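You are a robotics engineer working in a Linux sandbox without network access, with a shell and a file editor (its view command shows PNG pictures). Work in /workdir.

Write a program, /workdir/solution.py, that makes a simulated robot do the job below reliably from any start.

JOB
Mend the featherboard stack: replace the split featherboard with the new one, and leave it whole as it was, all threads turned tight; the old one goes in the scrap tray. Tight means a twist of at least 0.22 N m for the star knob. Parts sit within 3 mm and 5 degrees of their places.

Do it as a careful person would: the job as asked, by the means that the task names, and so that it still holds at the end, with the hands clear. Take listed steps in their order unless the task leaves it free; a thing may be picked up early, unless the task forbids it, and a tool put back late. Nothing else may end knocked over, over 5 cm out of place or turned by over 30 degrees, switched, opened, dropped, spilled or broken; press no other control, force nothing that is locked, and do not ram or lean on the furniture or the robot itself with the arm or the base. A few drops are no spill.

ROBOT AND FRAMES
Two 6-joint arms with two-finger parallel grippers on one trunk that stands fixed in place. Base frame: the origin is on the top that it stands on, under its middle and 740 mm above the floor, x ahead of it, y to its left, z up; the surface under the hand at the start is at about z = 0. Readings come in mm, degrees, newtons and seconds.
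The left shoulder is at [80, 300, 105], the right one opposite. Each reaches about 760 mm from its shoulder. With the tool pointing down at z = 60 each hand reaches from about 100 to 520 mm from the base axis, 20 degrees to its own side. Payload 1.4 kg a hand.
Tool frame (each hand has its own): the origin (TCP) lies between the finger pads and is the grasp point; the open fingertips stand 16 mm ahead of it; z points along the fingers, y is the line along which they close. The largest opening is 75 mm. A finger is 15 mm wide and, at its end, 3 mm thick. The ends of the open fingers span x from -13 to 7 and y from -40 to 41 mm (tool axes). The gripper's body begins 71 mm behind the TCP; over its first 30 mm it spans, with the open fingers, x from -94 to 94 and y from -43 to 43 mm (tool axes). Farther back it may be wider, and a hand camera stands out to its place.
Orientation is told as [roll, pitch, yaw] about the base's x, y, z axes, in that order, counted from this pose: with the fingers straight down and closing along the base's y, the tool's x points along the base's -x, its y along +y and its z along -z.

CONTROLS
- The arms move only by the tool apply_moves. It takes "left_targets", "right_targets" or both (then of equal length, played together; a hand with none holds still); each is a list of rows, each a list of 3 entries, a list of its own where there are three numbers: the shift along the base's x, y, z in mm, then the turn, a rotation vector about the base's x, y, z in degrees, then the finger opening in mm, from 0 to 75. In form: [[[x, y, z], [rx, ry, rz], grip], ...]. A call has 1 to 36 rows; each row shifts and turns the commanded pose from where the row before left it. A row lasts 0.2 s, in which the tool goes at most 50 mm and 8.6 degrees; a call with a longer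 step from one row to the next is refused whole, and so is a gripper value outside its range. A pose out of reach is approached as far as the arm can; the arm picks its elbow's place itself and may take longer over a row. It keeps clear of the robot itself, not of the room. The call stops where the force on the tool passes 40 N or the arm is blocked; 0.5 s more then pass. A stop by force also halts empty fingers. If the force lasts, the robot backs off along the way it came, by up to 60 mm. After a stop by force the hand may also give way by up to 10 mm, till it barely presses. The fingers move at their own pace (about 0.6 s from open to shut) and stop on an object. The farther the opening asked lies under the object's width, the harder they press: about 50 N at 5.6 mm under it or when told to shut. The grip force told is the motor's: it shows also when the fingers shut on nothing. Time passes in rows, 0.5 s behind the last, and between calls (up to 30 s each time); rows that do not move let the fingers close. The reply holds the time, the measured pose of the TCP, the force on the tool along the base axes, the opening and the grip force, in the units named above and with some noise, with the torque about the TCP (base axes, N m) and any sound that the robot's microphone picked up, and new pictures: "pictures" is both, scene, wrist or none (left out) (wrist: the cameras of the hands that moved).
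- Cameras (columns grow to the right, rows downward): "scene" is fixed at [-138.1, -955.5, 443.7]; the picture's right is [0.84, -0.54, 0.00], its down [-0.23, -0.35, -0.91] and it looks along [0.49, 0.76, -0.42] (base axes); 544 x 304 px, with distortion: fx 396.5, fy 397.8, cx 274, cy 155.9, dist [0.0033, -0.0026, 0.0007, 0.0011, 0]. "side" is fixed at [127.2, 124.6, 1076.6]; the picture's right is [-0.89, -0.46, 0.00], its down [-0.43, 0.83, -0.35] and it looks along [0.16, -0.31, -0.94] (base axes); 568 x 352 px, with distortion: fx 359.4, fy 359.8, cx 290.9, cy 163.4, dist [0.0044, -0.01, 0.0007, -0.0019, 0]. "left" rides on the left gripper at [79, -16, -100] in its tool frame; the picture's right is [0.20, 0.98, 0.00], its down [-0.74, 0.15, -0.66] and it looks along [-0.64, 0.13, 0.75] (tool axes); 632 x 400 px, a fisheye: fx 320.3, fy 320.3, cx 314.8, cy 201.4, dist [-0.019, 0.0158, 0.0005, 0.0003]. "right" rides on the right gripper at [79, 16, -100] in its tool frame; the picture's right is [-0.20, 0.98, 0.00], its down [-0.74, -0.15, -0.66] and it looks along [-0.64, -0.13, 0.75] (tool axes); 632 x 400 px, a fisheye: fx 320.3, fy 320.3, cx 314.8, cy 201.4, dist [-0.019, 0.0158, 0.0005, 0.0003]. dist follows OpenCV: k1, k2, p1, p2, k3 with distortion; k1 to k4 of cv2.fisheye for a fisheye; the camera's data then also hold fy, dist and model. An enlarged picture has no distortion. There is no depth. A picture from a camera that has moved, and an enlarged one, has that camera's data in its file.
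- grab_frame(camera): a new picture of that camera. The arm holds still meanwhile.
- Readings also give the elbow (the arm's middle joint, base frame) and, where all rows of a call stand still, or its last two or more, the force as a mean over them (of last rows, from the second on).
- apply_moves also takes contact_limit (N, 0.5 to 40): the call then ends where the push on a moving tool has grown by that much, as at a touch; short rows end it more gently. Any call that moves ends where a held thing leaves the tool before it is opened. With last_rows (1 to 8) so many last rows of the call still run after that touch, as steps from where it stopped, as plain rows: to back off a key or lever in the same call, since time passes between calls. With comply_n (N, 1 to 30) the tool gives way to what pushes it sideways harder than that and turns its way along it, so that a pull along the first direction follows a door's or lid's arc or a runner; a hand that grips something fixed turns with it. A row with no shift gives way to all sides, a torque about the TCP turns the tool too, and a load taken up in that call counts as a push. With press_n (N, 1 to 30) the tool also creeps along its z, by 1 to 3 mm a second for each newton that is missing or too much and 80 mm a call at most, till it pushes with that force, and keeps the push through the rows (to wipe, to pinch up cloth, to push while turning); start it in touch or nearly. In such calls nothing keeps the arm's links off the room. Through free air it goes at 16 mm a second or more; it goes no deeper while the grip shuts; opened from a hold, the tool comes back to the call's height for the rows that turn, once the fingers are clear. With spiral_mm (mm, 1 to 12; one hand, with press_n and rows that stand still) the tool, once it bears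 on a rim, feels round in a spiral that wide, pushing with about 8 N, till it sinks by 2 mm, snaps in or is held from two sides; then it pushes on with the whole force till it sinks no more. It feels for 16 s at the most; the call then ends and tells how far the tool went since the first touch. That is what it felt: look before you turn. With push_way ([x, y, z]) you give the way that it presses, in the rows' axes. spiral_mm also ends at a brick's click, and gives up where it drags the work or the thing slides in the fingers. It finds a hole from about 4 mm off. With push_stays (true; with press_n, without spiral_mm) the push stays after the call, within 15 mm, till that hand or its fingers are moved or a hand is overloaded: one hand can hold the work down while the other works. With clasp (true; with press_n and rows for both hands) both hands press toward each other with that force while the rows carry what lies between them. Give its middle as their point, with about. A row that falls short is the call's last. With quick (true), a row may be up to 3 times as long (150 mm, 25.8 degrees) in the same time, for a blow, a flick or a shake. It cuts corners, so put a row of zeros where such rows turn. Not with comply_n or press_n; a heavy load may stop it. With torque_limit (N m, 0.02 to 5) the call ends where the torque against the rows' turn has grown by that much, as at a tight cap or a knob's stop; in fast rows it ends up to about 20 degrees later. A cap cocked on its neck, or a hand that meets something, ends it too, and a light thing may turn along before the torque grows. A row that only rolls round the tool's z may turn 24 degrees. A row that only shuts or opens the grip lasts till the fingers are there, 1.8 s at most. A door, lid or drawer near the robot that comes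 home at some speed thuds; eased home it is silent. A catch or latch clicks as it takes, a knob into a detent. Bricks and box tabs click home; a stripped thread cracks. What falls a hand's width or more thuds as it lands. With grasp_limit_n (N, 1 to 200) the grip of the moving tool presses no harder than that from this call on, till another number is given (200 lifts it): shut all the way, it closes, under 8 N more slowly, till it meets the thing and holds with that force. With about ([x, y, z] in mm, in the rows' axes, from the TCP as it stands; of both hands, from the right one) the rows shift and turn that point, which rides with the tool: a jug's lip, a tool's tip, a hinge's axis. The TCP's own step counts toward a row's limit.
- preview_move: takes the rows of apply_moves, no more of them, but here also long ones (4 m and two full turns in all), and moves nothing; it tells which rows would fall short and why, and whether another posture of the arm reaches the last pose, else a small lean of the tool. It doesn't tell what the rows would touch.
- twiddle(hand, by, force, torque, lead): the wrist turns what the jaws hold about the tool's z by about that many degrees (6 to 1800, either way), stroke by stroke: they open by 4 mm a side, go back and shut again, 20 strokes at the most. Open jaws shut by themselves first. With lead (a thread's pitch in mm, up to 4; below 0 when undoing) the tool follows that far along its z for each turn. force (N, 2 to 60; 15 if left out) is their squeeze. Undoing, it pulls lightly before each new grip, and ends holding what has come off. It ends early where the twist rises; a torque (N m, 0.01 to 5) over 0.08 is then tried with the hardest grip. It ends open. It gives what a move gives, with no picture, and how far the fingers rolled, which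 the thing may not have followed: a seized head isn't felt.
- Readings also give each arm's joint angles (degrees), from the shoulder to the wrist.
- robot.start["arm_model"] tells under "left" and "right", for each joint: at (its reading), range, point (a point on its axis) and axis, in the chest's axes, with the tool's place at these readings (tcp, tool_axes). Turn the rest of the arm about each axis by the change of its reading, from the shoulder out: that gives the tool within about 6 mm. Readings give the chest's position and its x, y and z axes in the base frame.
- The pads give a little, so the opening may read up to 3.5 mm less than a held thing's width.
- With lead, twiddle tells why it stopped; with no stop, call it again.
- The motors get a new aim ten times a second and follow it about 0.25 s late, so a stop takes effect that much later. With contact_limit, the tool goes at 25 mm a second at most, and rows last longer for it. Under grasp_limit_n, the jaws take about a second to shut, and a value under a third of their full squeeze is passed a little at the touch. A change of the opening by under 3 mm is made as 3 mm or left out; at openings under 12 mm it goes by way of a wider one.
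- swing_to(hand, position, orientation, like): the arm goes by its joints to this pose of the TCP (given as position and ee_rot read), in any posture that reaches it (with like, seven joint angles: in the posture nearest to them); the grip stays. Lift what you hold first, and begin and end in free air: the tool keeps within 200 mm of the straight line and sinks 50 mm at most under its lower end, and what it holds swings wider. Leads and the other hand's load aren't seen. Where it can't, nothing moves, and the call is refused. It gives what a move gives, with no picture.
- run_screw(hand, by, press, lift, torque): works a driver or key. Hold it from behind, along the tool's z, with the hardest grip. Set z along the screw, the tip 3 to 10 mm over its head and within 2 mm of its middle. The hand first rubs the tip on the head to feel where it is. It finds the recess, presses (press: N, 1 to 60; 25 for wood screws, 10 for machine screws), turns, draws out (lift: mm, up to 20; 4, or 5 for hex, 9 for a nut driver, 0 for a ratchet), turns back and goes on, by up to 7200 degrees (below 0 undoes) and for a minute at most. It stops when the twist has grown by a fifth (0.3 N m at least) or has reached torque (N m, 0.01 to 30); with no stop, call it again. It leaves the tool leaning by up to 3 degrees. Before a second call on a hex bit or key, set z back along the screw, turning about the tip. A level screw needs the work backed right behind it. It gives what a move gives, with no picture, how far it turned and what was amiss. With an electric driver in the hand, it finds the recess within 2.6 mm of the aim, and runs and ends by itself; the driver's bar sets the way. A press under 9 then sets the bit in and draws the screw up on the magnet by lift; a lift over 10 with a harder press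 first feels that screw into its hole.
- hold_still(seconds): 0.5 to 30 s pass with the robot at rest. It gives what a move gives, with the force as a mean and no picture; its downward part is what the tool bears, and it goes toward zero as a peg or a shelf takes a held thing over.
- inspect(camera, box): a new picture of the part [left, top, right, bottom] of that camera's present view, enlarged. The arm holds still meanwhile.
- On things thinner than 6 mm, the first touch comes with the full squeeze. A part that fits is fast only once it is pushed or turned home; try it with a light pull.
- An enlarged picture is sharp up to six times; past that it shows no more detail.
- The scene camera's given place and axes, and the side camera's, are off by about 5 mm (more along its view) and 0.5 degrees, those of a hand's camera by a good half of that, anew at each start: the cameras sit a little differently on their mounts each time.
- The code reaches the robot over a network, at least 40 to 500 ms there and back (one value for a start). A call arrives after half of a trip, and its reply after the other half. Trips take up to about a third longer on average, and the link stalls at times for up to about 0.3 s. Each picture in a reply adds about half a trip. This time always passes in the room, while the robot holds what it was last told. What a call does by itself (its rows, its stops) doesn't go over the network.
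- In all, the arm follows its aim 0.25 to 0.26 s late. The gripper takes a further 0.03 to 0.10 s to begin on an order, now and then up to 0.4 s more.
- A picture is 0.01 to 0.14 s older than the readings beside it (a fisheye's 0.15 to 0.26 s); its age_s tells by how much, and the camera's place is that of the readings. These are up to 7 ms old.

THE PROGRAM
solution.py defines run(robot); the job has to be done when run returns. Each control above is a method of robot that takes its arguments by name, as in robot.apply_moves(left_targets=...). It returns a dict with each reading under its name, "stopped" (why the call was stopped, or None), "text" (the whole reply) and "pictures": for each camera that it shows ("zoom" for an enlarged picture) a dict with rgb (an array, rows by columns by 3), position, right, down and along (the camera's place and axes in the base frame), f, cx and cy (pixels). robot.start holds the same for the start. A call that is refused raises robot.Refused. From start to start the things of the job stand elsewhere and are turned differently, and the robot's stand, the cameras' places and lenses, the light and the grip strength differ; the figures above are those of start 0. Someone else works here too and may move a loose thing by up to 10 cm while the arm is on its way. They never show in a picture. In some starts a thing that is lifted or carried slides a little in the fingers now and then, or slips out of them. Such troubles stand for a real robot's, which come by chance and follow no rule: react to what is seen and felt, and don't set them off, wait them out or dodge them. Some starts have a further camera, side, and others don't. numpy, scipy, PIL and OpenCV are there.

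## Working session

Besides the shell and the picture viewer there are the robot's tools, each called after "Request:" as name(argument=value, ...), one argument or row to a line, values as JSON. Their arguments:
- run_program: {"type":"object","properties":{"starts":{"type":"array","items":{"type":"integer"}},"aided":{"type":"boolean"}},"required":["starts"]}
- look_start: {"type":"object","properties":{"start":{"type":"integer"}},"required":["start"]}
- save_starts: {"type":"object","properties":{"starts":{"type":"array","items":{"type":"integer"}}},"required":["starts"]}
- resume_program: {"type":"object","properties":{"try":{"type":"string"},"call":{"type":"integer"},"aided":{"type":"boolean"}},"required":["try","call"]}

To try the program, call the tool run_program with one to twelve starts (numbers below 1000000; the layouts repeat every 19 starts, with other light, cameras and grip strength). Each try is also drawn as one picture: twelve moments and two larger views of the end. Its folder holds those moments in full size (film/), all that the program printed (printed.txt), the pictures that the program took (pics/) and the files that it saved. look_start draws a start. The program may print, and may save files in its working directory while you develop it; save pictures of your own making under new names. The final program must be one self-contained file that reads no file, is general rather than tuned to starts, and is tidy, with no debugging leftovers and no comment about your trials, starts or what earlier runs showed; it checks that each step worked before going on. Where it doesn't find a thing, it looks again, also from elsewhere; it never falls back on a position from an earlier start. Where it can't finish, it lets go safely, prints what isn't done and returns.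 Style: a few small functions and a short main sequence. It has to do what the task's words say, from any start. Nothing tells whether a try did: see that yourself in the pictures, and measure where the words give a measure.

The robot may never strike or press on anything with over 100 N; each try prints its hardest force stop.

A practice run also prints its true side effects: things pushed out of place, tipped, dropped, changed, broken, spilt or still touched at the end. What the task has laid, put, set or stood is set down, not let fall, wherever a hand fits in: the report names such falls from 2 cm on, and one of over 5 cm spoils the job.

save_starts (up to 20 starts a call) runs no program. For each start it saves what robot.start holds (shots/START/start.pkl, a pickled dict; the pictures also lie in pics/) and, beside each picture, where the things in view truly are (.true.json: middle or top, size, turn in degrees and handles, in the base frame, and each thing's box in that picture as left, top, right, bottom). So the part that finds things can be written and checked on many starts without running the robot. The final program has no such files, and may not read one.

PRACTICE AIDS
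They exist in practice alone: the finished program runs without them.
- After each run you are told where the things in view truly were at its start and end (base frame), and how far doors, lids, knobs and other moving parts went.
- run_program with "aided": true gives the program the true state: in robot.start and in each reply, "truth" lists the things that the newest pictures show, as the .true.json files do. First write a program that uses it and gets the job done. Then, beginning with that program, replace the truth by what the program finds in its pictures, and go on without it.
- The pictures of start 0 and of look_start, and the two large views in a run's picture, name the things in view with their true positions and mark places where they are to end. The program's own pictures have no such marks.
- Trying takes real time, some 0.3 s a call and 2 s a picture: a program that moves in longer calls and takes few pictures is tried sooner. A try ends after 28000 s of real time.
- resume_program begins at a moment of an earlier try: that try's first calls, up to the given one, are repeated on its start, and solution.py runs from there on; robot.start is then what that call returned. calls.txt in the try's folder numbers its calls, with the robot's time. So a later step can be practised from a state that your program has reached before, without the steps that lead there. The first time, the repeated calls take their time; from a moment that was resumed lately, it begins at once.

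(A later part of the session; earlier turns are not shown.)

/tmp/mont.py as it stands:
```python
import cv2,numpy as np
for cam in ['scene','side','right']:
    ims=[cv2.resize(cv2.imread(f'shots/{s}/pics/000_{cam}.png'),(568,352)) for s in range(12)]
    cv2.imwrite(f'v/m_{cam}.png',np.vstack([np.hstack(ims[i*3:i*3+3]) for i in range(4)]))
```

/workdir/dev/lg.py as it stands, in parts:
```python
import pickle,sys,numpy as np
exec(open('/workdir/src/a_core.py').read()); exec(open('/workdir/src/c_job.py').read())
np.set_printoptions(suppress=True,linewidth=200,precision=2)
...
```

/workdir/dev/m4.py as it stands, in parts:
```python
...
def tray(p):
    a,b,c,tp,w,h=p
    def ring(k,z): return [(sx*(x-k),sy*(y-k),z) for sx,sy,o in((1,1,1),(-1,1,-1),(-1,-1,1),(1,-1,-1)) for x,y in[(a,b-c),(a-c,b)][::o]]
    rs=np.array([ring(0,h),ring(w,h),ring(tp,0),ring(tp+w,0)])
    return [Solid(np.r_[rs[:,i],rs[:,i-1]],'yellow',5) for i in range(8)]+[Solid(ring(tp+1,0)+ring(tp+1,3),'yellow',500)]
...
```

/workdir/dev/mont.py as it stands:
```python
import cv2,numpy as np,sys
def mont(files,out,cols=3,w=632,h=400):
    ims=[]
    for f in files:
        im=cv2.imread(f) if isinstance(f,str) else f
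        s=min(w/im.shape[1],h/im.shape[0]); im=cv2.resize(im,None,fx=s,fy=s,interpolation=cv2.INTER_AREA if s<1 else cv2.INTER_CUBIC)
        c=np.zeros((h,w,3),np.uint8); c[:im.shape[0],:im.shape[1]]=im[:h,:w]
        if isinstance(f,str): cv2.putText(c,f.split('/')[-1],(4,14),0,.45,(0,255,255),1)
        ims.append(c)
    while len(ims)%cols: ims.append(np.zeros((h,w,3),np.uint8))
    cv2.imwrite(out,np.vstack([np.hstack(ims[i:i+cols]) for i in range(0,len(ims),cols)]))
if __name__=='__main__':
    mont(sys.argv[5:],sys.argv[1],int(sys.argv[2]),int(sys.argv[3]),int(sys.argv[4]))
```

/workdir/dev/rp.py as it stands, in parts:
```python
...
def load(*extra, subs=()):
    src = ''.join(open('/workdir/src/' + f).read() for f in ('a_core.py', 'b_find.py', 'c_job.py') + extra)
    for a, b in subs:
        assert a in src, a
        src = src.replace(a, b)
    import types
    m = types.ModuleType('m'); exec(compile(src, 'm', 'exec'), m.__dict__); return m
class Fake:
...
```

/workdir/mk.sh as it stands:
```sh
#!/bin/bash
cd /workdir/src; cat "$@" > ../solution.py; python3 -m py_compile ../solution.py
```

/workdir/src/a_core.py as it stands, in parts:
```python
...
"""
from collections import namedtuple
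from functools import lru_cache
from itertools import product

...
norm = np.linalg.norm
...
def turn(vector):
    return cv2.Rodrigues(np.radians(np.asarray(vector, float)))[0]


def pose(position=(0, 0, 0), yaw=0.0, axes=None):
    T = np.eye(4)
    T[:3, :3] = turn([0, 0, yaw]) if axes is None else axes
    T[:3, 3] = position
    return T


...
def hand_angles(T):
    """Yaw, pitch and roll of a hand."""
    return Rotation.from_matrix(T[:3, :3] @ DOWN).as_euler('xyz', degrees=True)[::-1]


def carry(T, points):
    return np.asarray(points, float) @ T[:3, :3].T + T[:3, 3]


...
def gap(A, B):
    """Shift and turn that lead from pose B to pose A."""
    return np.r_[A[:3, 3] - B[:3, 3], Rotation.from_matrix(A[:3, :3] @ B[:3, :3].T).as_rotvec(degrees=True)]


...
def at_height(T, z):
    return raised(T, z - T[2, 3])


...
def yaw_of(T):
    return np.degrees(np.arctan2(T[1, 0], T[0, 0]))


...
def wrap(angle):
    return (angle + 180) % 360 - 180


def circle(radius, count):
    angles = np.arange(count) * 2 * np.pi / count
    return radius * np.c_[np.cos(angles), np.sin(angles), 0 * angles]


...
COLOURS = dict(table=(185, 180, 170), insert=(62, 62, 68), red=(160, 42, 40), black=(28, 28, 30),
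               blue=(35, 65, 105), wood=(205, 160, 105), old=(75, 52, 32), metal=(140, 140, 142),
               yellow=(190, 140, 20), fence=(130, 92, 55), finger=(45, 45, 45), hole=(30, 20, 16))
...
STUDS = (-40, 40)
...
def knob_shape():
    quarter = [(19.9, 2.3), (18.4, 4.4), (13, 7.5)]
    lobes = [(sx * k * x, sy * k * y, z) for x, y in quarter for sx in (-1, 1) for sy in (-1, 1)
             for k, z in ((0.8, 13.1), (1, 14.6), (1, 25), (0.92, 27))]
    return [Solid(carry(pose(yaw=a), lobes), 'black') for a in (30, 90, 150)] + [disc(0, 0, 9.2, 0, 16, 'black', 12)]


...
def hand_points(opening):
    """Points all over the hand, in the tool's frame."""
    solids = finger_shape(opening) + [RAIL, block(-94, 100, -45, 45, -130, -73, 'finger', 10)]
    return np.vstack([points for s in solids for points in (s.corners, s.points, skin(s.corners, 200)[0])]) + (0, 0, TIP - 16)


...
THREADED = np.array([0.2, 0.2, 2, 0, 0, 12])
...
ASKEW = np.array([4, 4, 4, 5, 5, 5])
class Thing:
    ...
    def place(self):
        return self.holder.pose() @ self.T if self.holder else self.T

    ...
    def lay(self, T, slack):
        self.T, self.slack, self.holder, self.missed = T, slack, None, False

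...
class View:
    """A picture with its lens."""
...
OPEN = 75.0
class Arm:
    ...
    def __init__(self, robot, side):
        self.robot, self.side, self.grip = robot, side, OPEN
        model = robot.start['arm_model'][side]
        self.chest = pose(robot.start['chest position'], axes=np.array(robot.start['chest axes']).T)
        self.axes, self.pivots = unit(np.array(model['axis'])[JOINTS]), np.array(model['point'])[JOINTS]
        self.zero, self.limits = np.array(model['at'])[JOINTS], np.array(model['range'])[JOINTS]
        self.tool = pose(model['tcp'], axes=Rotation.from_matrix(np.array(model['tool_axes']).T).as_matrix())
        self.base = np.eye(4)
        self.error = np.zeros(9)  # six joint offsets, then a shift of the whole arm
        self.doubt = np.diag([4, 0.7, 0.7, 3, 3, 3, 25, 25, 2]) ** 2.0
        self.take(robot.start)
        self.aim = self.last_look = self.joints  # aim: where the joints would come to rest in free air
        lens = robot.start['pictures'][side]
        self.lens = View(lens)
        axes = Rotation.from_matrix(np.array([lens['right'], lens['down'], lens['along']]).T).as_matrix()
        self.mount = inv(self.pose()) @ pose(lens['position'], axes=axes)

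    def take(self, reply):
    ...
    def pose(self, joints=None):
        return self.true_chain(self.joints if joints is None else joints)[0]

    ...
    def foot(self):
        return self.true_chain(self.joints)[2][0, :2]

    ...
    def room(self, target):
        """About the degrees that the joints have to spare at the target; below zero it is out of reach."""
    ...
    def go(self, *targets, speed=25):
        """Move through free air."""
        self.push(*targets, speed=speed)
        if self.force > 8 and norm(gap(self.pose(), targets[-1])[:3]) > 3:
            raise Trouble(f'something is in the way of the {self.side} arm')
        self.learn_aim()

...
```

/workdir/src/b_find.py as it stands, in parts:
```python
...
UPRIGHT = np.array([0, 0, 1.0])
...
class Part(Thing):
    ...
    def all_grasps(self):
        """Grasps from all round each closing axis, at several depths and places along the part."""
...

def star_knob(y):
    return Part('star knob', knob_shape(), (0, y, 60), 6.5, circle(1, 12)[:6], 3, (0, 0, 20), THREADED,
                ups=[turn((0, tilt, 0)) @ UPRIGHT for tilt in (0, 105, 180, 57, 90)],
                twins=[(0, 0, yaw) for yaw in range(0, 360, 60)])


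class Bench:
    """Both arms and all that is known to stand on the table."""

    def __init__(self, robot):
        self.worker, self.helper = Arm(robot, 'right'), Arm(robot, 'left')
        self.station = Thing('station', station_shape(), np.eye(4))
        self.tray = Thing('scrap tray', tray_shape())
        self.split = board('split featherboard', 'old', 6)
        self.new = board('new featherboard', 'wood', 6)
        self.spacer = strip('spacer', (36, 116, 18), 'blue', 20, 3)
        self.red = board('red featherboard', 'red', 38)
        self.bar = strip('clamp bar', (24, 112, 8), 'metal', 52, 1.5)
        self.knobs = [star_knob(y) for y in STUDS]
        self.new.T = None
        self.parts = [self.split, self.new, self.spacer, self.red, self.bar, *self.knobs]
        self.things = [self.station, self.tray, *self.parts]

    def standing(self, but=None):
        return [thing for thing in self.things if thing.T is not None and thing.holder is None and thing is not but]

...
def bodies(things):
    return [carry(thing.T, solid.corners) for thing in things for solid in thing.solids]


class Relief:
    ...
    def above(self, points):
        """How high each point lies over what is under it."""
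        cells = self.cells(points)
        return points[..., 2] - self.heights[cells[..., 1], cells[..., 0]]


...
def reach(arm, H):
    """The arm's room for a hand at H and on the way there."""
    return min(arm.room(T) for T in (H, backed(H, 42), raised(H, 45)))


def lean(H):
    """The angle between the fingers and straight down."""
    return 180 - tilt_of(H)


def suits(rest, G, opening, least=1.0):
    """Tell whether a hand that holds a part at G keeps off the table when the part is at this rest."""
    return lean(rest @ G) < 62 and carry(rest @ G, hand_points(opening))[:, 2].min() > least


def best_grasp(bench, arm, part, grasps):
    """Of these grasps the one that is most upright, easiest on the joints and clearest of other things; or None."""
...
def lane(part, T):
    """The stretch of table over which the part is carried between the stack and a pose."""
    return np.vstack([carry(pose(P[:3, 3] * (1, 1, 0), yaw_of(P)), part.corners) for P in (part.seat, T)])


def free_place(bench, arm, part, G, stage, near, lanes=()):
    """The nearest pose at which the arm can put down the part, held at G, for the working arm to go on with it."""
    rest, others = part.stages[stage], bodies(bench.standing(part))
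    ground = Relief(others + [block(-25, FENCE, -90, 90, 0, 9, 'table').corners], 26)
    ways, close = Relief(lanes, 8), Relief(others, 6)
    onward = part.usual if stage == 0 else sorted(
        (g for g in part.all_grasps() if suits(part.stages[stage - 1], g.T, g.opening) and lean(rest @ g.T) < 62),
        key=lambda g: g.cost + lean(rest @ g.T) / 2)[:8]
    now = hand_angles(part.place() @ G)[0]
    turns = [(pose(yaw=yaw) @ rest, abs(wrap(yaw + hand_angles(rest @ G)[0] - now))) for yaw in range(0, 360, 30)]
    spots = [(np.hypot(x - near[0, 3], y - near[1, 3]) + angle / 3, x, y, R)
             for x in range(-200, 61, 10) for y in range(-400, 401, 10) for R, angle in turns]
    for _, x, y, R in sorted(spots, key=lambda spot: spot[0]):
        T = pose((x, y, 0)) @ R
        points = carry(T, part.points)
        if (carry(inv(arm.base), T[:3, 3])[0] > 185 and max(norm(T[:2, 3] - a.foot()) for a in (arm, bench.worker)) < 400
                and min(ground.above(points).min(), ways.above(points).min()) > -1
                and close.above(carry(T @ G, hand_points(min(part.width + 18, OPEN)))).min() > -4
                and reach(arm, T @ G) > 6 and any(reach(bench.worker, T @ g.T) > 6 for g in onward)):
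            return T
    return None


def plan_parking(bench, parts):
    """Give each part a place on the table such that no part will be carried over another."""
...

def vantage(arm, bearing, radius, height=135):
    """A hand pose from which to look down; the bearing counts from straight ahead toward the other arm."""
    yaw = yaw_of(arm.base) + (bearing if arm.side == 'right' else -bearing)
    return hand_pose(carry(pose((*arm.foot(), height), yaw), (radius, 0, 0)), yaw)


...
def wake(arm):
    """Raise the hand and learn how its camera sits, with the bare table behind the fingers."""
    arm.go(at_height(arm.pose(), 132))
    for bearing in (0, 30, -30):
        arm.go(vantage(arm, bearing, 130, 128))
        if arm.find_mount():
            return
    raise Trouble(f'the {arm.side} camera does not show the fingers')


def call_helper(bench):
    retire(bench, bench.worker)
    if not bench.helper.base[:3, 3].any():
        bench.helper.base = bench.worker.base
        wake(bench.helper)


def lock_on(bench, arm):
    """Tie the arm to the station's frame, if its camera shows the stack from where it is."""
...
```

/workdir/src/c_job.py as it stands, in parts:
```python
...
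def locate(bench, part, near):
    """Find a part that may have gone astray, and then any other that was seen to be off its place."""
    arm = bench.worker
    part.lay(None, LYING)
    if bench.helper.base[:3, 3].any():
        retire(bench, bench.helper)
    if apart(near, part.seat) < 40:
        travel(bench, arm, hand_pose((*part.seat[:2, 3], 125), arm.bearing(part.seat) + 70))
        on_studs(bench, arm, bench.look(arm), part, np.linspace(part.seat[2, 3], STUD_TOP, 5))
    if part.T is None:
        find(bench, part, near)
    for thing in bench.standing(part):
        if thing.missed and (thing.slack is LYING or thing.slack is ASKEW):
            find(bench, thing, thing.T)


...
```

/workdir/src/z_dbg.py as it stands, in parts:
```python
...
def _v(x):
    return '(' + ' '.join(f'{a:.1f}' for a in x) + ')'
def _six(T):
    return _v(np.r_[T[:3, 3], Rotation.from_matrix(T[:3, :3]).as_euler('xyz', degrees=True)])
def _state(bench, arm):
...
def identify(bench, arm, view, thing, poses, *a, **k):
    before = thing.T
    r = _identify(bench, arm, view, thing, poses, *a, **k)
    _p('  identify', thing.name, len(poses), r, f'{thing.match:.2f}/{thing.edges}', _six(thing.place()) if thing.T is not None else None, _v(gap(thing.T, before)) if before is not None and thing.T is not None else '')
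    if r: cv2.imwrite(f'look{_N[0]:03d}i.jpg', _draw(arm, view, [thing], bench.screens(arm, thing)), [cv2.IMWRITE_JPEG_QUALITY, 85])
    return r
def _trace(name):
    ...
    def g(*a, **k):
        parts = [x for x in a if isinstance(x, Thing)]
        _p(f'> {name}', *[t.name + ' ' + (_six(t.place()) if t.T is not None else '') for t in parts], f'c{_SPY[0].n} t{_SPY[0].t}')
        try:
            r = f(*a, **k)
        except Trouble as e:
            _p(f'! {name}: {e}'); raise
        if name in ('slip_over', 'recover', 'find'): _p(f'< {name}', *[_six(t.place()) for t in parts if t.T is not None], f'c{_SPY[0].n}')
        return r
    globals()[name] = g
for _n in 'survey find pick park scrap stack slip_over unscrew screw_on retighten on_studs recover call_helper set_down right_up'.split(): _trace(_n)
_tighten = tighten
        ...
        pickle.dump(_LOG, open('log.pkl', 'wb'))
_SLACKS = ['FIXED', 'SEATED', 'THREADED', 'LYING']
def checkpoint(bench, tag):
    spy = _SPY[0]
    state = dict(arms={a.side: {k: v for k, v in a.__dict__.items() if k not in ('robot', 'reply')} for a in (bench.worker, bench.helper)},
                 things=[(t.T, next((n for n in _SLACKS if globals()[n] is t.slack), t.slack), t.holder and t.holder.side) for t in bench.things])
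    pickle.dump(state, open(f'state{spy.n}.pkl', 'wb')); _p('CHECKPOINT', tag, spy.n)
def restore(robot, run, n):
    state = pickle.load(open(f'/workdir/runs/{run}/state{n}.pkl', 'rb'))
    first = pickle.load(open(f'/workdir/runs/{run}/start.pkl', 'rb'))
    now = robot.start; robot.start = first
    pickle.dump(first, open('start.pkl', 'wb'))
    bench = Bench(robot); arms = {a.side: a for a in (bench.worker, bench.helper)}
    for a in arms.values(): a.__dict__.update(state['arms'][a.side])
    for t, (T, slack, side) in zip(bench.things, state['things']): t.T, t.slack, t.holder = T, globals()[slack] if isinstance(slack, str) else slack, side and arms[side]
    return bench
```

```bash
cd /workdir; python3 - <<'E'
s=open('src/b_find.py').read()
old=s[s.index("def star_knob(y):"):s.index("class Bench:")]
new='''class Knob(Part):
    """A star knob, with its seat on the stud at y."""

    def __init__(self, y):
        super().__init__('star knob', knob_shape(), (0, y, 60), 6.5, circle(1, 12)[:6], 3, (0, 0, 20), THREADED,
                         ups=[turn((0, tilt, 0)) @ UPRIGHT for tilt in (0, 105, 180, 57, 90)],
                         twins=[(0, 0, yaw) for yaw in range(0, 360, 60)])


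'''
s=s.replace(old,new).replace("[star_knob(y) for y in STUDS]","[Knob(y) for y in STUDS]")
s=s.replace("""    def standing(self, but=None):""","""    def arms(self):
        return [arm for arm in (self.helper, self.worker) if arm.awake]

    def standing(self, but=None):""")
s=s.replace("""    arm.go(at_height(arm.pose(), 132))
    for bearing""","""    arm.awake = True
    arm.go(at_height(arm.pose(), 132))
    for bearing""")
s=s.replace("if not bench.helper.base[:3, 3].any():","if not bench.helper.awake:")
open('src/b_find.py','w').write(s)
s=open('src/c_job.py').read()
s=s.replace("if bench.helper.base[:3, 3].any():","if bench.helper.awake:")
open('src/c_job.py','w').write(s)
s=open('src/a_core.py').read()
s=s.replace("from collections import namedtuple\n","from collections import namedtuple\nfrom contextlib import suppress\n")
s=s.replace("self.robot, self.side, self.grip = robot, side, OPEN","self.robot, self.side, self.grip, self.awake = robot, side, OPEN, False")
open('src/a_core.py','w').write(s)
s=open('src/z_dbg.py').read()
s=s.replace("'survey find pick park scrap stack slip_over unscrew screw_on retighten on_studs recover call_helper set_down right_up'","'survey find locate pick park scrap stack slip_over unscrew screw_on retighten on_studs recover call_helper set_down regrasp drag hand_over take_apart clear_hands'")
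s=s.replace("if name in ('slip_over', 'recover', 'find'):","if name in ('slip_over', 'locate', 'find', 'set_down', 'regrasp'):")
s=s.replace("_SLACKS = ['FIXED', 'SEATED', 'THREADED', 'LYING']","_SLACKS = ['FIXED', 'SEATED', 'THREADED', 'LYING', 'ASKEW']")
s=s.replace("if k not in ('robot', 'reply')} for a in (bench.worker, bench.helper)},","if k not in ('robot', 'reply', 'lens')} for a in (bench.worker, bench.helper)}, homes=[p.home for p in bench.parts],")
s=s.replace("    return bench\n","    for p, h in zip(bench.parts, state['homes']): p.home = h\n    return bench\n")
s=s.replace("""_v(gap(thing.T, before)) if before is not None and thing.T is not None else '')""","""_v(gap(thing.T, before)) if before is not None and thing.T is not None else '', 'ASKEW' * (thing.slack is ASKEW))""")
s=s.replace("""def _six(T):
    return _v(np.r_[T[:3, 3], Rotation.from_matrix(T[:3, :3]).as_euler('xyz', degrees=True)])""","""import warnings; warnings.filterwarnings('ignore', message='Gimbal')
def _six(T):
    return _v(np.r_[T[:3, 3], Rotation.from_matrix(T[:3, :3]).as_euler('xyz', degrees=True)])""")
open('src/z_dbg.py','w').write(s)
E
./mk.sh a_core.py b_find.py c_job.py z_dbg.py; ls shots | tr '\n' ' '; ls shots/0 shots/0/pics; python3 -c "
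import json,glob
for s in range(19):
    f=glob.glob(f'/workdir/shots/{s}/pics/*scene*.true.json')+glob.glob(f'/workdir/shots/{s}/*scene*.true.json')
    d=json.load(open(f[0])); d=d if isinstance(d,list) else d.get('things',d)
    print(s,[(t['name'][:5],t.get('middle',t.get('top')),t.get('turn')) for t in d if t['name'][:3] in('new','spl','scr')])
"
```

```text
0 1 10 11 12 13 14 15 16 17 18 2 3 4 5 6 7 8 9 shots/0:
pics
start.pkl

shots/0/pics:
000_left.json
000_left.png
000_left.true.json
000_right.json
000_right.png
000_right.true.json
000_scene.json
000_scene.png
000_scene.true.json
000_side.json
000_side.png
000_side.true.json
0 [('new f', None, None), ('split', None, None), ('scrap', [345.0, -540.0, 4.0], None), ('scrap', None, None)]
1 [('new f', None, None), ('split', None, None), ('scrap', [345.0, -540.0, 4.0], None), ('scrap', None, None)]
2 [('new f', None, None), ('split', None, None), ('scrap', [345.0, -490.0, 4.0], None), ('scrap', None, None)]
3 [('new f', None, None), ('split', None, None), ('scrap', [345.0, -540.0, 4.0], None), ('scrap', None, None)]
4 [('new f', None, None), ('split', None, None), ('scrap', [345.0, -540.0, 4.0], None), ('scrap', None, None)]
5 [('new f', None, None), ('split', None, None), ('scrap', [345.0, -540.0, 4.0], None), ('scrap', None, None)]
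6 [('new f', None, None), ('split', None, None), ('scrap', [345.0, -490.0, 4.0], None), ('scrap', None, None)]
7 [('new f', None, None), ('split', None, None), ('scrap', [345.0, -540.0, 4.0], None), ('scrap', None, None)]
8 [('new f', None, None), ('split', None, None), ('scrap', [345.0, -590.0, 4.0], None), ('scrap', None, None)]
9 [('new f', None, None), ('split', None, None), ('scrap', [345.0, -540.0, 4.0], None), ('scrap', None, None)]
10 [('new f', None, None), ('split', None, None), ('scrap', [345.0, -490.0, 4.0], None), ('scrap', None, None)]
11 [('new f', None, None), ('split', None, None), ('scrap', [345.0, -540.0, 4.0], None), ('scrap', None, None)]
12 [('new f', None, None), ('split', None, None), ('scrap', [345.0, -590.0, 4.0], None), ('scrap', None, None)]
13 [('new f', None, None), ('split', None, None), ('scrap', [345.0, -540.0, 4.0], None), ('scrap', None, None)]
14 [('new f', None, None), ('split', None, None), ('scrap', [345.0, -540.0, 4.0], None), ('scrap', None, None)]
15 [('new f', None, None), ('split', None, None), ('scrap', [345.0, -490.0, 4.0], None), ('scrap', None, None)]
16 [('new f', None, None), ('split', None, None), ('scrap', [345.0, -540.0, 4.0], None), ('scrap', None, None)]
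17 [('new f', None, None), ('split', None, None), ('scrap', [345.0, -540.0, 4.0], None), ('scrap', None, None)]
18 [('new f', None, None), ('split', None, None), ('scrap', [345.0, -540.0, 4.0], None), ('scrap', None, None)]
```

```bash
cd /workdir; python3 -c "
import json
d=json.load(open('shots/15/pics/000_scene.true.json')); d=d if isinstance(d,list) else d.get('things',d)
for t in d[:4]: print(t)
"
cat > dev/p1.py <<'E'
"""offline planning test on the true layouts"""
import sys,time,json,glob; sys.path.insert(0,'/workdir/dev')
from rp import *
from mont import mont
m=load()
np.set_printoptions(suppress=True,precision=0)
def setup(s):
    start=pickle.load(open(f'/workdir/shots/{s}/start.pkl','rb'))
    d=json.load(open(f'/workdir/shots/{s}/pics/000_scene.true.json')); d={t['name']:t for t in (d if isinstance(d,list) else d['things'])}
    b=m.Bench(Fake(start)); y0=d['split featherboard']['center'][1] if 'center' in d['split featherboard'] else None
    return b,d
if __name__=='__main__':
    b,d=setup(15); print(d['new featherboard'])
E
python3 dev/p1.py
```

```text
{'name': 'new featherboard', 'centre': [372.0, 81.0, 7.0], 'size': [130.0, 58.0, 14.0], 'yaw': 85.0, 'tilt': 0, 'foot_top_z': [0.0, 14.0], 'box': [208, 235, 238, 262]}
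{'name': 'spacer block', 'centre': [350.0, -200.0, 29.0], 'size': [116.0, 36.0, 18.0], 'yaw': -90.0, 'tilt': 0, 'foot_top_z': [20.0, 38.0], 'box': [275, 192, 314, 214]}
{'name': 'red featherboard', 'centre': [359.0, -200.0, 45.0], 'size': [130.0, 58.0, 14.0], 'yaw': -90.0, 'tilt': 0, 'foot_top_z': [38.0, 52.0], 'box': [267, 181, 316, 209]}
{'name': 'clamp bar', 'centre': [350.0, -200.0, 56.0], 'size': [112.0, 24.0, 8.0], 'yaw': -90.0, 'tilt': 0, 'foot_top_z': [52.0, 60.0], 'box': [277, 182, 312, 201]}
{'name': 'new featherboard', 'centre': [372.0, 81.0, 7.0], 'size': [130.0, 58.0, 14.0], 'yaw': 85.0, 'tilt': 0, 'foot_top_z': [0.0, 14.0], 'box': [208, 235, 238, 262]}
```

```bash
cd /workdir; cat > dev/p1.py <<'E'
"""offline planning test on the true layouts"""
import sys,time,json,glob; sys.path.insert(0,'/workdir/dev')
from rp import *
from mont import mont
m=load()
np.set_printoptions(suppress=True,precision=0)
def setup(s):
    start=pickle.load(open(f'/workdir/shots/{s}/start.pkl','rb'))
    d=json.load(open(f'/workdir/shots/{s}/pics/000_scene.true.json')); d={t['name']:t for t in (d if isinstance(d,list) else d['things'])}
    b=m.Bench(Fake(start)); y0=d['clamp bar']['centre'][1]
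    b.worker.base=b.helper.base=m.pose((-350,-y0,0))
    n=d['new featherboard']; b.new.lay(b.worker.base@m.pose((*n['centre'][:2],0),n['yaw']+90)@m.pose((-9,0,0)),m.LYING)
    b.tray.lay(m.pose((-5,-290,0)),m.LYING)
    return b
def plan(b,extra=()):
    im=np.full((800,450,3),255,np.uint8)
    def px(p): return np.int32(np.c_[p[:,0]+320,400-p[:,1]])
    for t in b.standing():
        for c in m.bodies([t]): cv2.fillConvexPoly(im,cv2.convexHull(px(c)),m.COLOURS[t.colour][::-1])
    for t,T in extra:
        for s in t.solids: cv2.polylines(im,[cv2.convexHull(px(m.carry(T,s.corners)))],True,m.COLOURS[t.colour][::-1],2)
    cv2.circle(im,tuple(px(b.worker.foot()[None])[0]),40,(0,0,0),1)
    return im
if __name__=='__main__':
    ims=[]
    for s in map(int,sys.argv[1:]):
        b=setup(s); t=time.time()
        ps=[b.spacer,b.red,b.bar]+b.knobs[::-1]
        m.plan_parking(b,ps); t1=time.time()
        g=m.best_grasp(b,b.worker,b.new,b.new.usual); t2=time.time()
        g2=None if g else m.best_grasp(b,b.worker,b.new,[g for g in b.new.all_grasps() if m.suits(b.new.stages[0],g.T,g.opening)])
        print(s,b.new.T[:2,3],round(m.yaw_of(b.new.T)),'r',round(m.norm(b.new.T[:2,3]-b.worker.foot())),'usual' if g else ('tilt %.0f'%m.lean(b.new.T@g2.T) if g2 else None),[np.r_[p.home[:2,3],m.yaw_of(p.home)] for p in ps],f'{t1-t:.1f} {t2-t1:.1f} {time.time()-t2:.1f}')
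        ims.append(plan(b,[(p,p.home) for p in ps]))
    mont(ims,'v/a.png',7,225,400)
E
python3 dev/p1.py $(seq 0 18) | sed 's/array//g'
```

```text
0 [-23. 194.] 87 r 361 usual [([-100.,  -30.,   30.]), ([-150.,  -80.,   30.]), ([-110.,  100.,   30.]), ([-130.,   60.,    0.]), ([ -50., -130.,    0.])] 7.9 0.0 0.0
1 [-82. -13.] -171 r 211 tilt 45 [([-70., 140.,   0.]), ([  0., 190.,  30.]), ([-140., -110.,   30.]), ([-120.,   90.,    0.]), ([ -50., -140.,    0.])] 10.5 0.0 0.4
2 [-121.   53.] 153 r 228 usual [([-120., -100.,    0.]), ([  0., 170.,  60.]), ([-90., 200.,   0.]), ([-130.,  150.,    0.]), ([-110., -190.,    0.])] 13.7 0.0 0.0
3 [-165.   67.] -22 r 171 usual [([-120., -100.,    0.]), ([  0., 160.,  90.]), ([-160., -120.,    0.]), ([-90., 150.,   0.]), ([-110., -190.,    0.])] 12.8 0.0 0.0
4 [-29. 198.] -135 r 361 usual [([-100.,  -30.,   30.]), ([-150.,  -80.,   30.]), ([-110.,  100.,   30.]), ([-130.,   60.,    0.]), ([ -50., -130.,    0.])] 7.9 0.0 0.0
5 [-104.  213.] 33 r 323 usual [([-100.,  -30.,   30.]), ([-150.,  -80.,   30.]), ([-120.,  100.,   30.]), ([ 20., 130.,   0.]), ([ -50., -130.,    0.])] 7.3 0.0 0.0
6 [-63. 175.] 64 r 357 usual [([-100.,  -30.,   30.]), ([-160.,   90.,   30.]), ([-110., -100.,   30.]), ([-160.,  -20.,  -30.]), ([-130., -130.,    0.])] 10.6 0.0 0.0
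7 [-65. 207.] -99 r 342 usual [([-100.,  -30.,   30.]), ([-150.,  -80.,   30.]), ([-120.,  100.,   30.]), ([ 40., 140.,   0.]), ([ -50., -130.,    0.])] 7.3 0.0 0.0
8 [-142.  271.] 17 r 309 usual [([-70., -80.,   0.]), ([-140.,  -10.,    0.]), ([-110., -140.,    0.]), ([ 30., 130.,   0.]), ([-110.,   80.,    0.])] 7.5 0.0 0.0
9 [-63. 185.] 174 r 327 usual [([-100.,  -30.,   30.]), ([-150.,  -80.,   30.]), ([-140.,   90.,   30.]), ([ 40., 130.,   0.]), ([ -50., -130.,    0.])] 7.5 0.0 0.0
10 [-141.  129.] -76 r 273 usual [([-110.,  -50.,   30.]), ([  0., 170.,  60.]), ([-100., -140.,  -60.]), ([-150.,   30.,    0.]), ([-140.,  -90.,   30.])] 11.0 0.0 0.0
11 [-23. 273.] -133 r 419 usual [([-100.,  -30.,   30.]), ([-120.,  110.,   30.]), ([-130.,  -60.,   30.]), ([-140.,   50.,    0.]), ([ -50., -120.,    0.])] 7.7 0.0 0.0
12 [-89. 305.] -88 r 365 usual [([-100.,   30.,   30.]), ([-110., -110.,    0.]), ([-150.,  110.,  -30.]), ([ 40., 140.,   0.]), ([-130.,  -10.,  -30.])] 8.8 0.0 0.0
13 [-137.  200.] -102 r 293 usual [([-100.,  -30.,   30.]), ([-150.,  -80.,   30.]), ([-160.,   80.,   30.]), ([ 20., 130.,   0.]), ([ -50., -130.,    0.])] 8.2 0.0 0.0
14 [-80. 219.] 170 r 342 usual [([-100.,  -30.,   30.]), ([-150.,  -80.,   30.]), ([-140.,   90.,   30.]), ([ 40., 130.,   0.]), ([ -50., -130.,    0.])] 7.7 0.0 0.0
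15 [ 31. 280.] 175 r 498 tilt 15 [([-70.,  80.,   0.]), ([-110.,  -40.,   30.]), ([-110.,  110.,    0.]), ([-40., 160.,   0.]), ([ -50., -120.,    0.])] 6.2 0.1 0.7
16 [-78. 192.] 42 r 322 usual [([-100.,  -30.,   30.]), ([-150.,  -80.,   30.]), ([-120.,  100.,   30.]), ([ 30., 130.,   0.]), ([ -50., -130.,    0.])] 7.4 0.0 0.0
17 [-78. 298.] 78 r 408 usual [([-100.,  -30.,   30.]), ([-150.,  -80.,   30.]), ([-120.,  100.,   30.]), ([ 40., 150.,   0.]), ([ -50., -130.,    0.])] 7.9 0.0 0.0
18 [-151.  101.] 124 r 205 usual [([-120.,  -80.,    0.]), ([  0., 160.,  90.]), ([-160., -120.,    0.]), ([-90., 190.,   0.]), ([ -50., -140.,    0.])] 10.9 0.0 0.0
```

View /workdir/v/a.png

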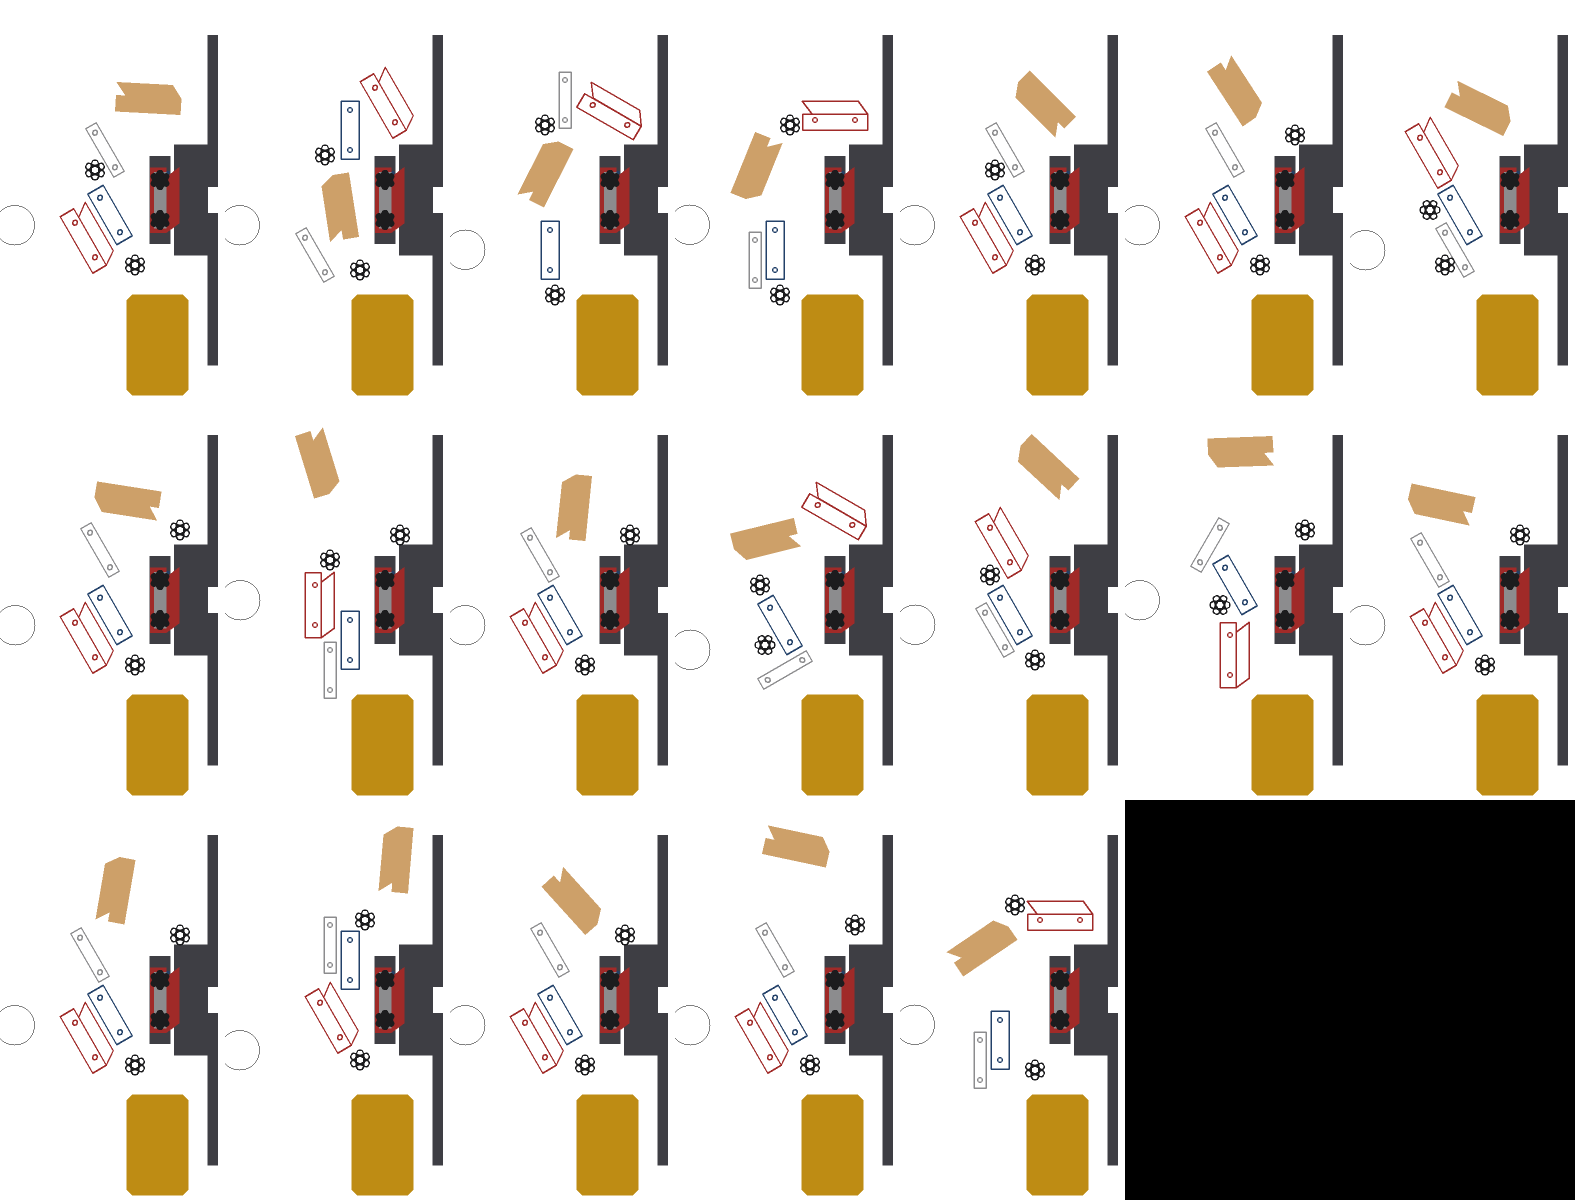

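```bash
cd /workdir; python3 - <<'E'
s=open('src/b_find.py').read()
old=s[s.index("    now = hand_angles(part.place() @ G)[0]"):s.index("def vantage(")]
new='''    spots = np.array(list(product(range(-200, 61, 10), range(-400, 401, 10), [0])))
    spots = spots[(ground.above(spots) > -1) & (ways.above(spots) > -1) & (carry(inv(arm.base), spots)[:, 0] > 185)
                  & (norm(spots[:, :2] - arm.foot(), axis=1) < 400) & (norm(spots[:, :2] - bench.worker.foot(), axis=1) < 400)]
    yaws = np.arange(0, 360, 30)
    turns = np.abs(wrap(yaws + hand_angles(rest @ G)[0] - hand_angles(part.place() @ G)[0]))
    for k in np.argsort(norm(spots[:, :2] - near[:2, 3], axis=1)[:, None] + turns / 2, axis=None):
        T = pose(spots[k // len(yaws)], yaws[k % len(yaws)]) @ rest
        points = carry(T, part.points)
        if (min(ground.above(points).min(), ways.above(points).min()) > -1
                and close.above(carry(T @ G, hand_points(min(part.width + 18, OPEN)))).min() > -4
                and reach(arm, T @ G) > 6 and any(reach(bench.worker, T @ g.T) > 6 for g in onward)):
            return T
    return None


def plan_parking(bench, parts):
    """Give each of these parts of the stack a place on the table, such that none will be carried over another."""
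    lanes, places = [lane(bench.split, bench.tray.T), lane(bench.new, bench.new.T)], [part.T for part in parts]
    for part in parts:
        grasp = max(part.usual, key=lambda g: bench.worker.room(part.seat @ g.T))
        home = free_place(bench, bench.worker, part, grasp.T, 0, part.seat, lanes)
        if home is not None:
            part.T = part.home = home
            lanes.append(lane(part, home))
    for part, T in zip(parts, places):
        part.T = T


'''
s=s.replace(old,new)
open('src/b_find.py','w').write(s)
E
python3 dev/p1.py $(seq 0 18) | sed 's/array//g'
```

```text
0 [-23. 194.] 87 r 361 usual [([-100.,  -30.,   30.]), ([-140.,  120.,   30.]), ([-140.,  -80.,   30.]), ([ -60., -130.,  -60.]), ([-120., -170.,    0.])] 0.5 0.0 0.0
1 [-82. -13.] -171 r 211 tilt 45 [([-70., 140.,   0.]), ([  0., 210.,  30.]), ([-140., -110.,   30.]), ([-140.,   70.,    0.]), ([ -50., -140.,    0.])] 0.6 0.0 0.4
2 [-121.   53.] 153 r 228 usual [([-120., -100.,    0.]), ([-20., 190.,   0.]), ([-80., 200.,   0.]), ([-130.,  150.,    0.]), ([-120., -210.,    0.])] 0.4 0.0 0.0
3 [-165.   67.] -22 r 171 usual [([-120., -100.,    0.]), ([  0., 170.,  60.]), ([-120.,  200.,   30.]), ([-80., 240.,   0.]), ([-120., -210.,    0.])] 0.5 0.0 0.0
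4 [-29. 198.] -135 r 361 usual [([-100.,  -30.,   30.]), ([-130.,  130.,   30.]), ([-140.,  -80.,   30.]), ([-160.,   60.,    0.]), ([ -50., -120.,    0.])] 0.4 0.0 0.0
5 [-104.  213.] 33 r 323 usual [([-100.,   30.,   30.]), ([-110., -120.,    0.]), ([ 10., 180.,  30.]), ([-130.,  140.,    0.]), ([-120., -230.,    0.])] 0.8 0.0 0.0
6 [-63. 175.] 64 r 357 usual [([-100.,   30.,   30.]), ([-130., -120.,    0.]), ([-160.,  160.,   30.]), ([-160.,    0.,    0.]), ([-120., -230.,    0.])] 0.4 0.0 0.0
7 [-65. 207.] -99 r 342 usual [([-100.,   30.,   30.]), ([-110., -120.,    0.]), ([-160.,  160.,   30.]), ([ 40., 140.,   0.]), ([-120., -230.,    0.])] 0.8 0.0 0.0
8 [-142.  271.] 17 r 309 usual [([-70., -80.,   0.]), ([-160.,  -50.,    0.]), ([-130.,  100.,   30.]), ([ 30., 130.,   0.]), ([-130., -160.,  -30.])] 0.5 0.0 0.0
9 [-63. 185.] 174 r 327 usual [([-100.,  -30.,   30.]), ([-140., -130.,   30.]), ([-150.,  110.,   30.]), ([ 40., 130.,   0.]), ([-120., -240.,    0.])] 0.5 0.0 0.0
10 [-141.  129.] -76 r 273 usual [([-120.,  -60.,    0.]), ([  0., 170.,  60.]), ([ -90., -160.,  -60.]), ([-100.,  200.,    0.]), ([-120., -240.,    0.])] 0.4 0.0 0.0
11 [-23. 273.] -133 r 419 usual [([-100.,   30.,   30.]), ([-110., -120.,    0.]), ([-100.,  150.,   30.]), ([-150.,  120.,    0.]), ([-120., -230.,    0.])] 0.8 0.0 0.0
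12 [-89. 305.] -88 r 365 usual [([-100.,   30.,   30.]), ([-110., -120.,    0.]), ([ 40., 200.,   0.]), ([-120.,  140.,   30.]), ([-120., -230.,  -30.])] 1.0 0.0 0.0
13 [-137.  200.] -102 r 293 usual [([-100.,  -30.,   30.]), ([  0., 190.,  30.]), ([-140.,  -80.,   30.]), ([-140.,   70.,    0.]), ([ -50., -120.,    0.])] 0.4 0.0 0.0
14 [-80. 219.] 170 r 342 usual [([-100.,  -30.,   30.]), ([-140., -130.,   30.]), ([-150.,  110.,   30.]), ([ 40., 130.,   0.]), ([-120., -240.,    0.])] 0.4 0.0 0.0
15 [ 31. 280.] 175 r 498 tilt 15 [([-70.,  80.,   0.]), ([-130.,  -70.,    0.]), ([-130.,   80.,    0.]), ([-40., 190.,   0.]), ([ -50., -120.,    0.])] 0.3 0.1 0.7
16 [-78. 192.] 42 r 322 usual [([-100.,   30.,   30.]), ([-110., -120.,    0.]), ([ 20., 200.,  30.]), ([-130.,  140.,    0.]), ([-120., -230.,    0.])] 0.8 0.0 0.0
17 [-78. 298.] 78 r 408 usual [([-100.,   30.,   30.]), ([-110., -120.,    0.]), ([-140.,  170.,   30.]), ([ 40., 150.,   0.]), ([-120., -230.,    0.])] 0.8 0.0 0.0
18 [-151.  101.] 124 r 205 usual [([-120.,  -80.,    0.]), ([  0., 170.,  60.]), ([-110., -230.,    0.]), ([-110.,  190.,    0.]), ([-160., -180.,    0.])] 0.4 0.0 0.0
```

View /workdir/v/a.png

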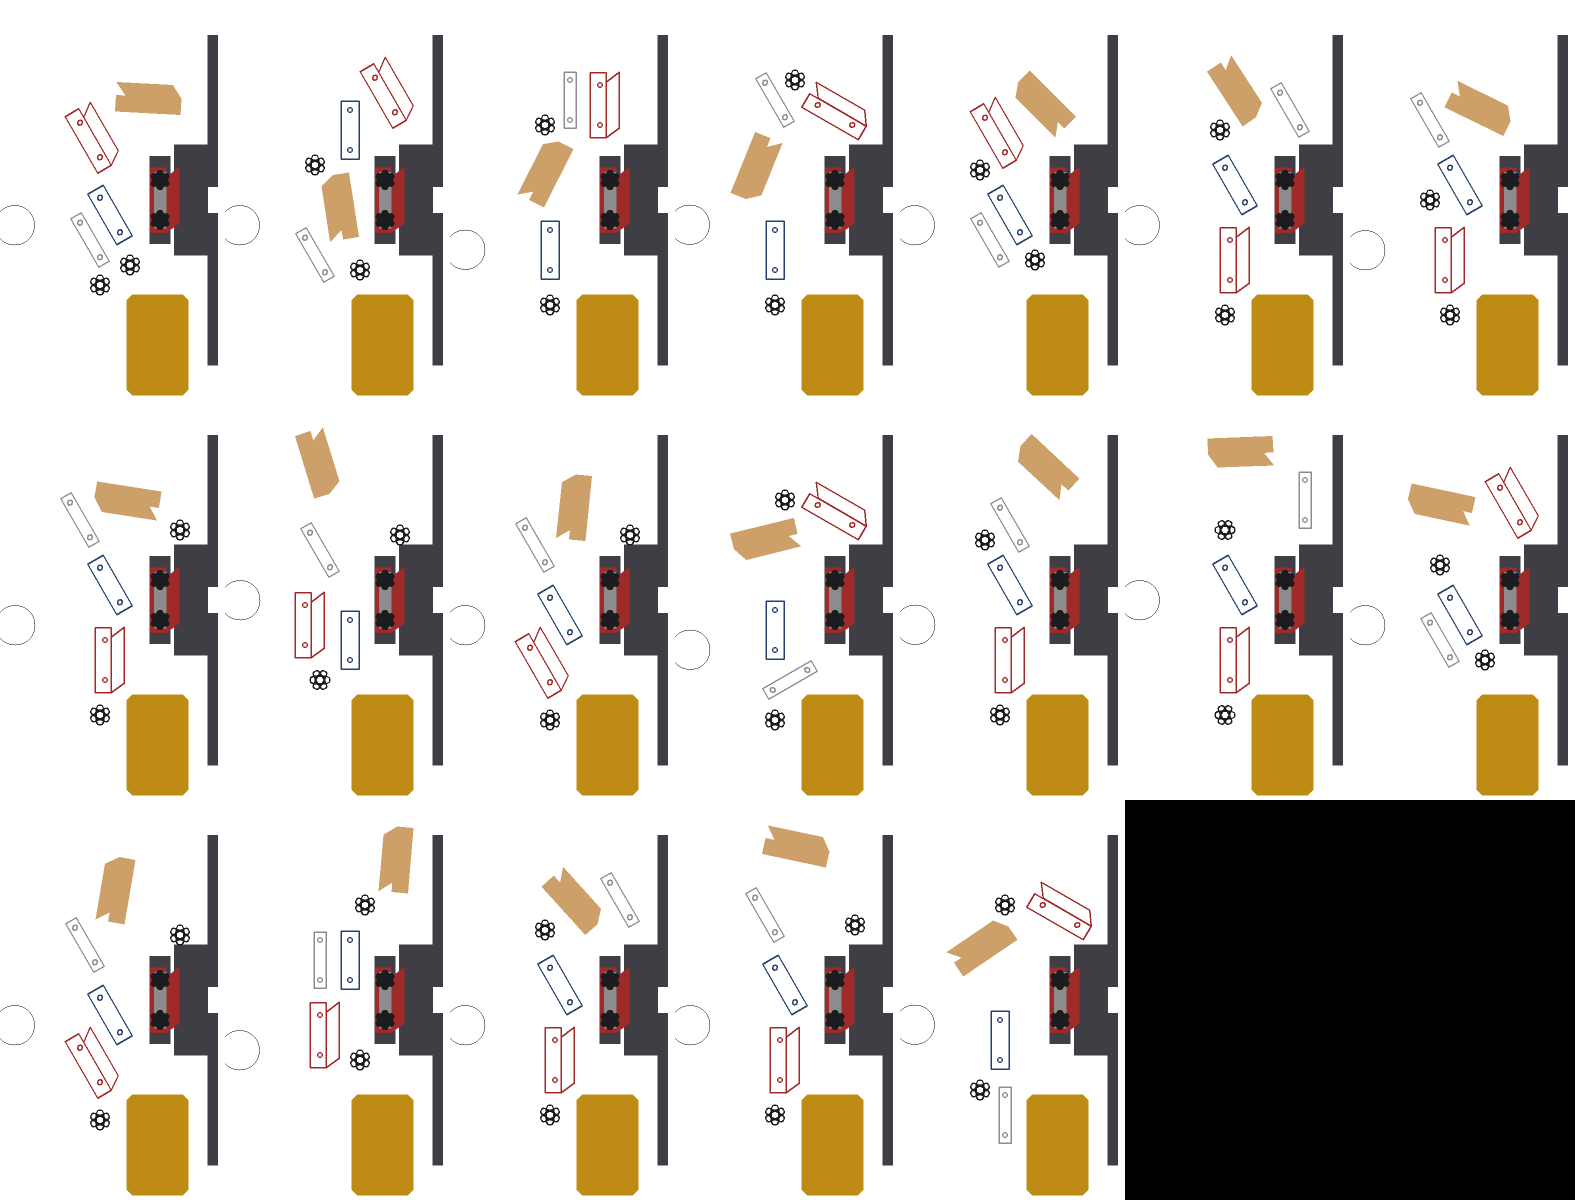

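```bash
cd /workdir; cat > dev/l1.py <<'E'
"""lock_on on logged first pictures"""
import sys,time,glob,os; sys.path.insert(0,'/workdir/dev')
from rp import *
m=load()
np.set_printoptions(suppress=True,precision=1)
for d in sys.argv[1:]:
    if not os.path.exists(d+'/log.pkl'): continue
    log=pickle.load(open(d+'/log.pkl','rb')); start=log[0][2]
    k=next((i for i,e in enumerate(log) if e[0]=='fit'),None)
    if k is None: continue
    st=log[k][1]['pre']; frames=[e[2] for e in log[:k-1] if e[0]=='grab_frame']
    moves=None
    for i,e in enumerate(log[:k-1]):
        if e[0]=='apply_moves': moves=e[2]
        if e[0]=='grab_frame':
            b=m.Bench(Fake(start)); arm=b.worker; arm.mount=st['mount']; arm.take(moves)
            arm.picture=lambda box,r=e[2]: m.View(r['pictures']['right'])
            t=time.time(); ok=m.lock_on(b,arm)
            print(d[5:],ok,arm.base[:2,3],round(m.yaw_of(arm.base),1),'old',st['base'][:2,3],round(m.yaw_of(st['base']),1),f'{time.time()-t:.1f}s')
E
python3 dev/l1.py runs/016* runs/017* runs/018* runs/021*
```

```text
Traceback (most recent call last):
  File "/workdir/dev/l1.py", line 11, in <module>
    st=log[k][1]['pre']; frames=[e[2] for e in log[:k-1] if e[0]=='grab_frame']
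       ~~~~~~~~~^^^^^^^
KeyError: 'pre'
```

```bash
cd /workdir; sed -i "s/if k is None: continue/if k is None or 'pre' not in log[k][1]: continue/" dev/l1.py; python3 dev/l1.py runs/016* runs/017* runs/018* runs/019* runs/021*
```

```text
017_start1 True [-342.6  256. ] -0.6 old [-342.6  256. ] -0.6 1.5s
017_start15 True [-371.2  174. ] 3.8 old [-371.2  174. ] 3.8 3.2s
018_start1 True [-342.4  255.9] -0.6 old [-342.4  256. ] -0.6 2.0s
018_start15 True [-371.2  174. ] 3.8 old [-371.2  174. ] 3.8 1.5s
018_start3 True [-357.5  240.1] 1.6 old [-357.5  240.1] 1.6 2.7s
018_start6 True [-340.6  216.5] -0.6 old [-340.6  216.5] -0.6 1.5s
019_start1 True [-342.4  255.9] -0.6 old [-342.4  256. ] -0.6 1.5s
019_start15 True [-370.8  174.2] 3.7 old [-370.8  174.2] 3.7 2.6s
019_start3 True [-357.   240.4] 1.5 old [-357.   240.4] 1.5 2.2s
019_start6 True [-340.5  216.8] -0.7 old [-340.5  216.8] -0.7 4.4s
021_start19 True [-353.1  234.3] -0.0 old [-353.1  234.3] -0.0 3.2s
021_start20 True [-341.   256.5] -0.7 old [-341.   256.5] -0.7 2.1s
021_start21 True [-353.1  189.5] 1.0 old [-353.1  189.5] 1.0 1.4s
021_start22 True [-354.9  244.1] 0.8 old [-354.9  244.1] 0.8 2.5s
021_start23 True [-349.2  247.8] 1.1 old [-349.2  247.8] 1.1 3.0s
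021_start24 True [-342.3  258.1] -1.3 old [-342.3  258.1] -1.3 3.0s
021_start25 False [0. 0.] 0.0 old [-343.7  215.1] -0.3 4.6s
021_start26 True [-361.   234.6] 2.4 old [-361.   234.6] 2.4 4.2s
```

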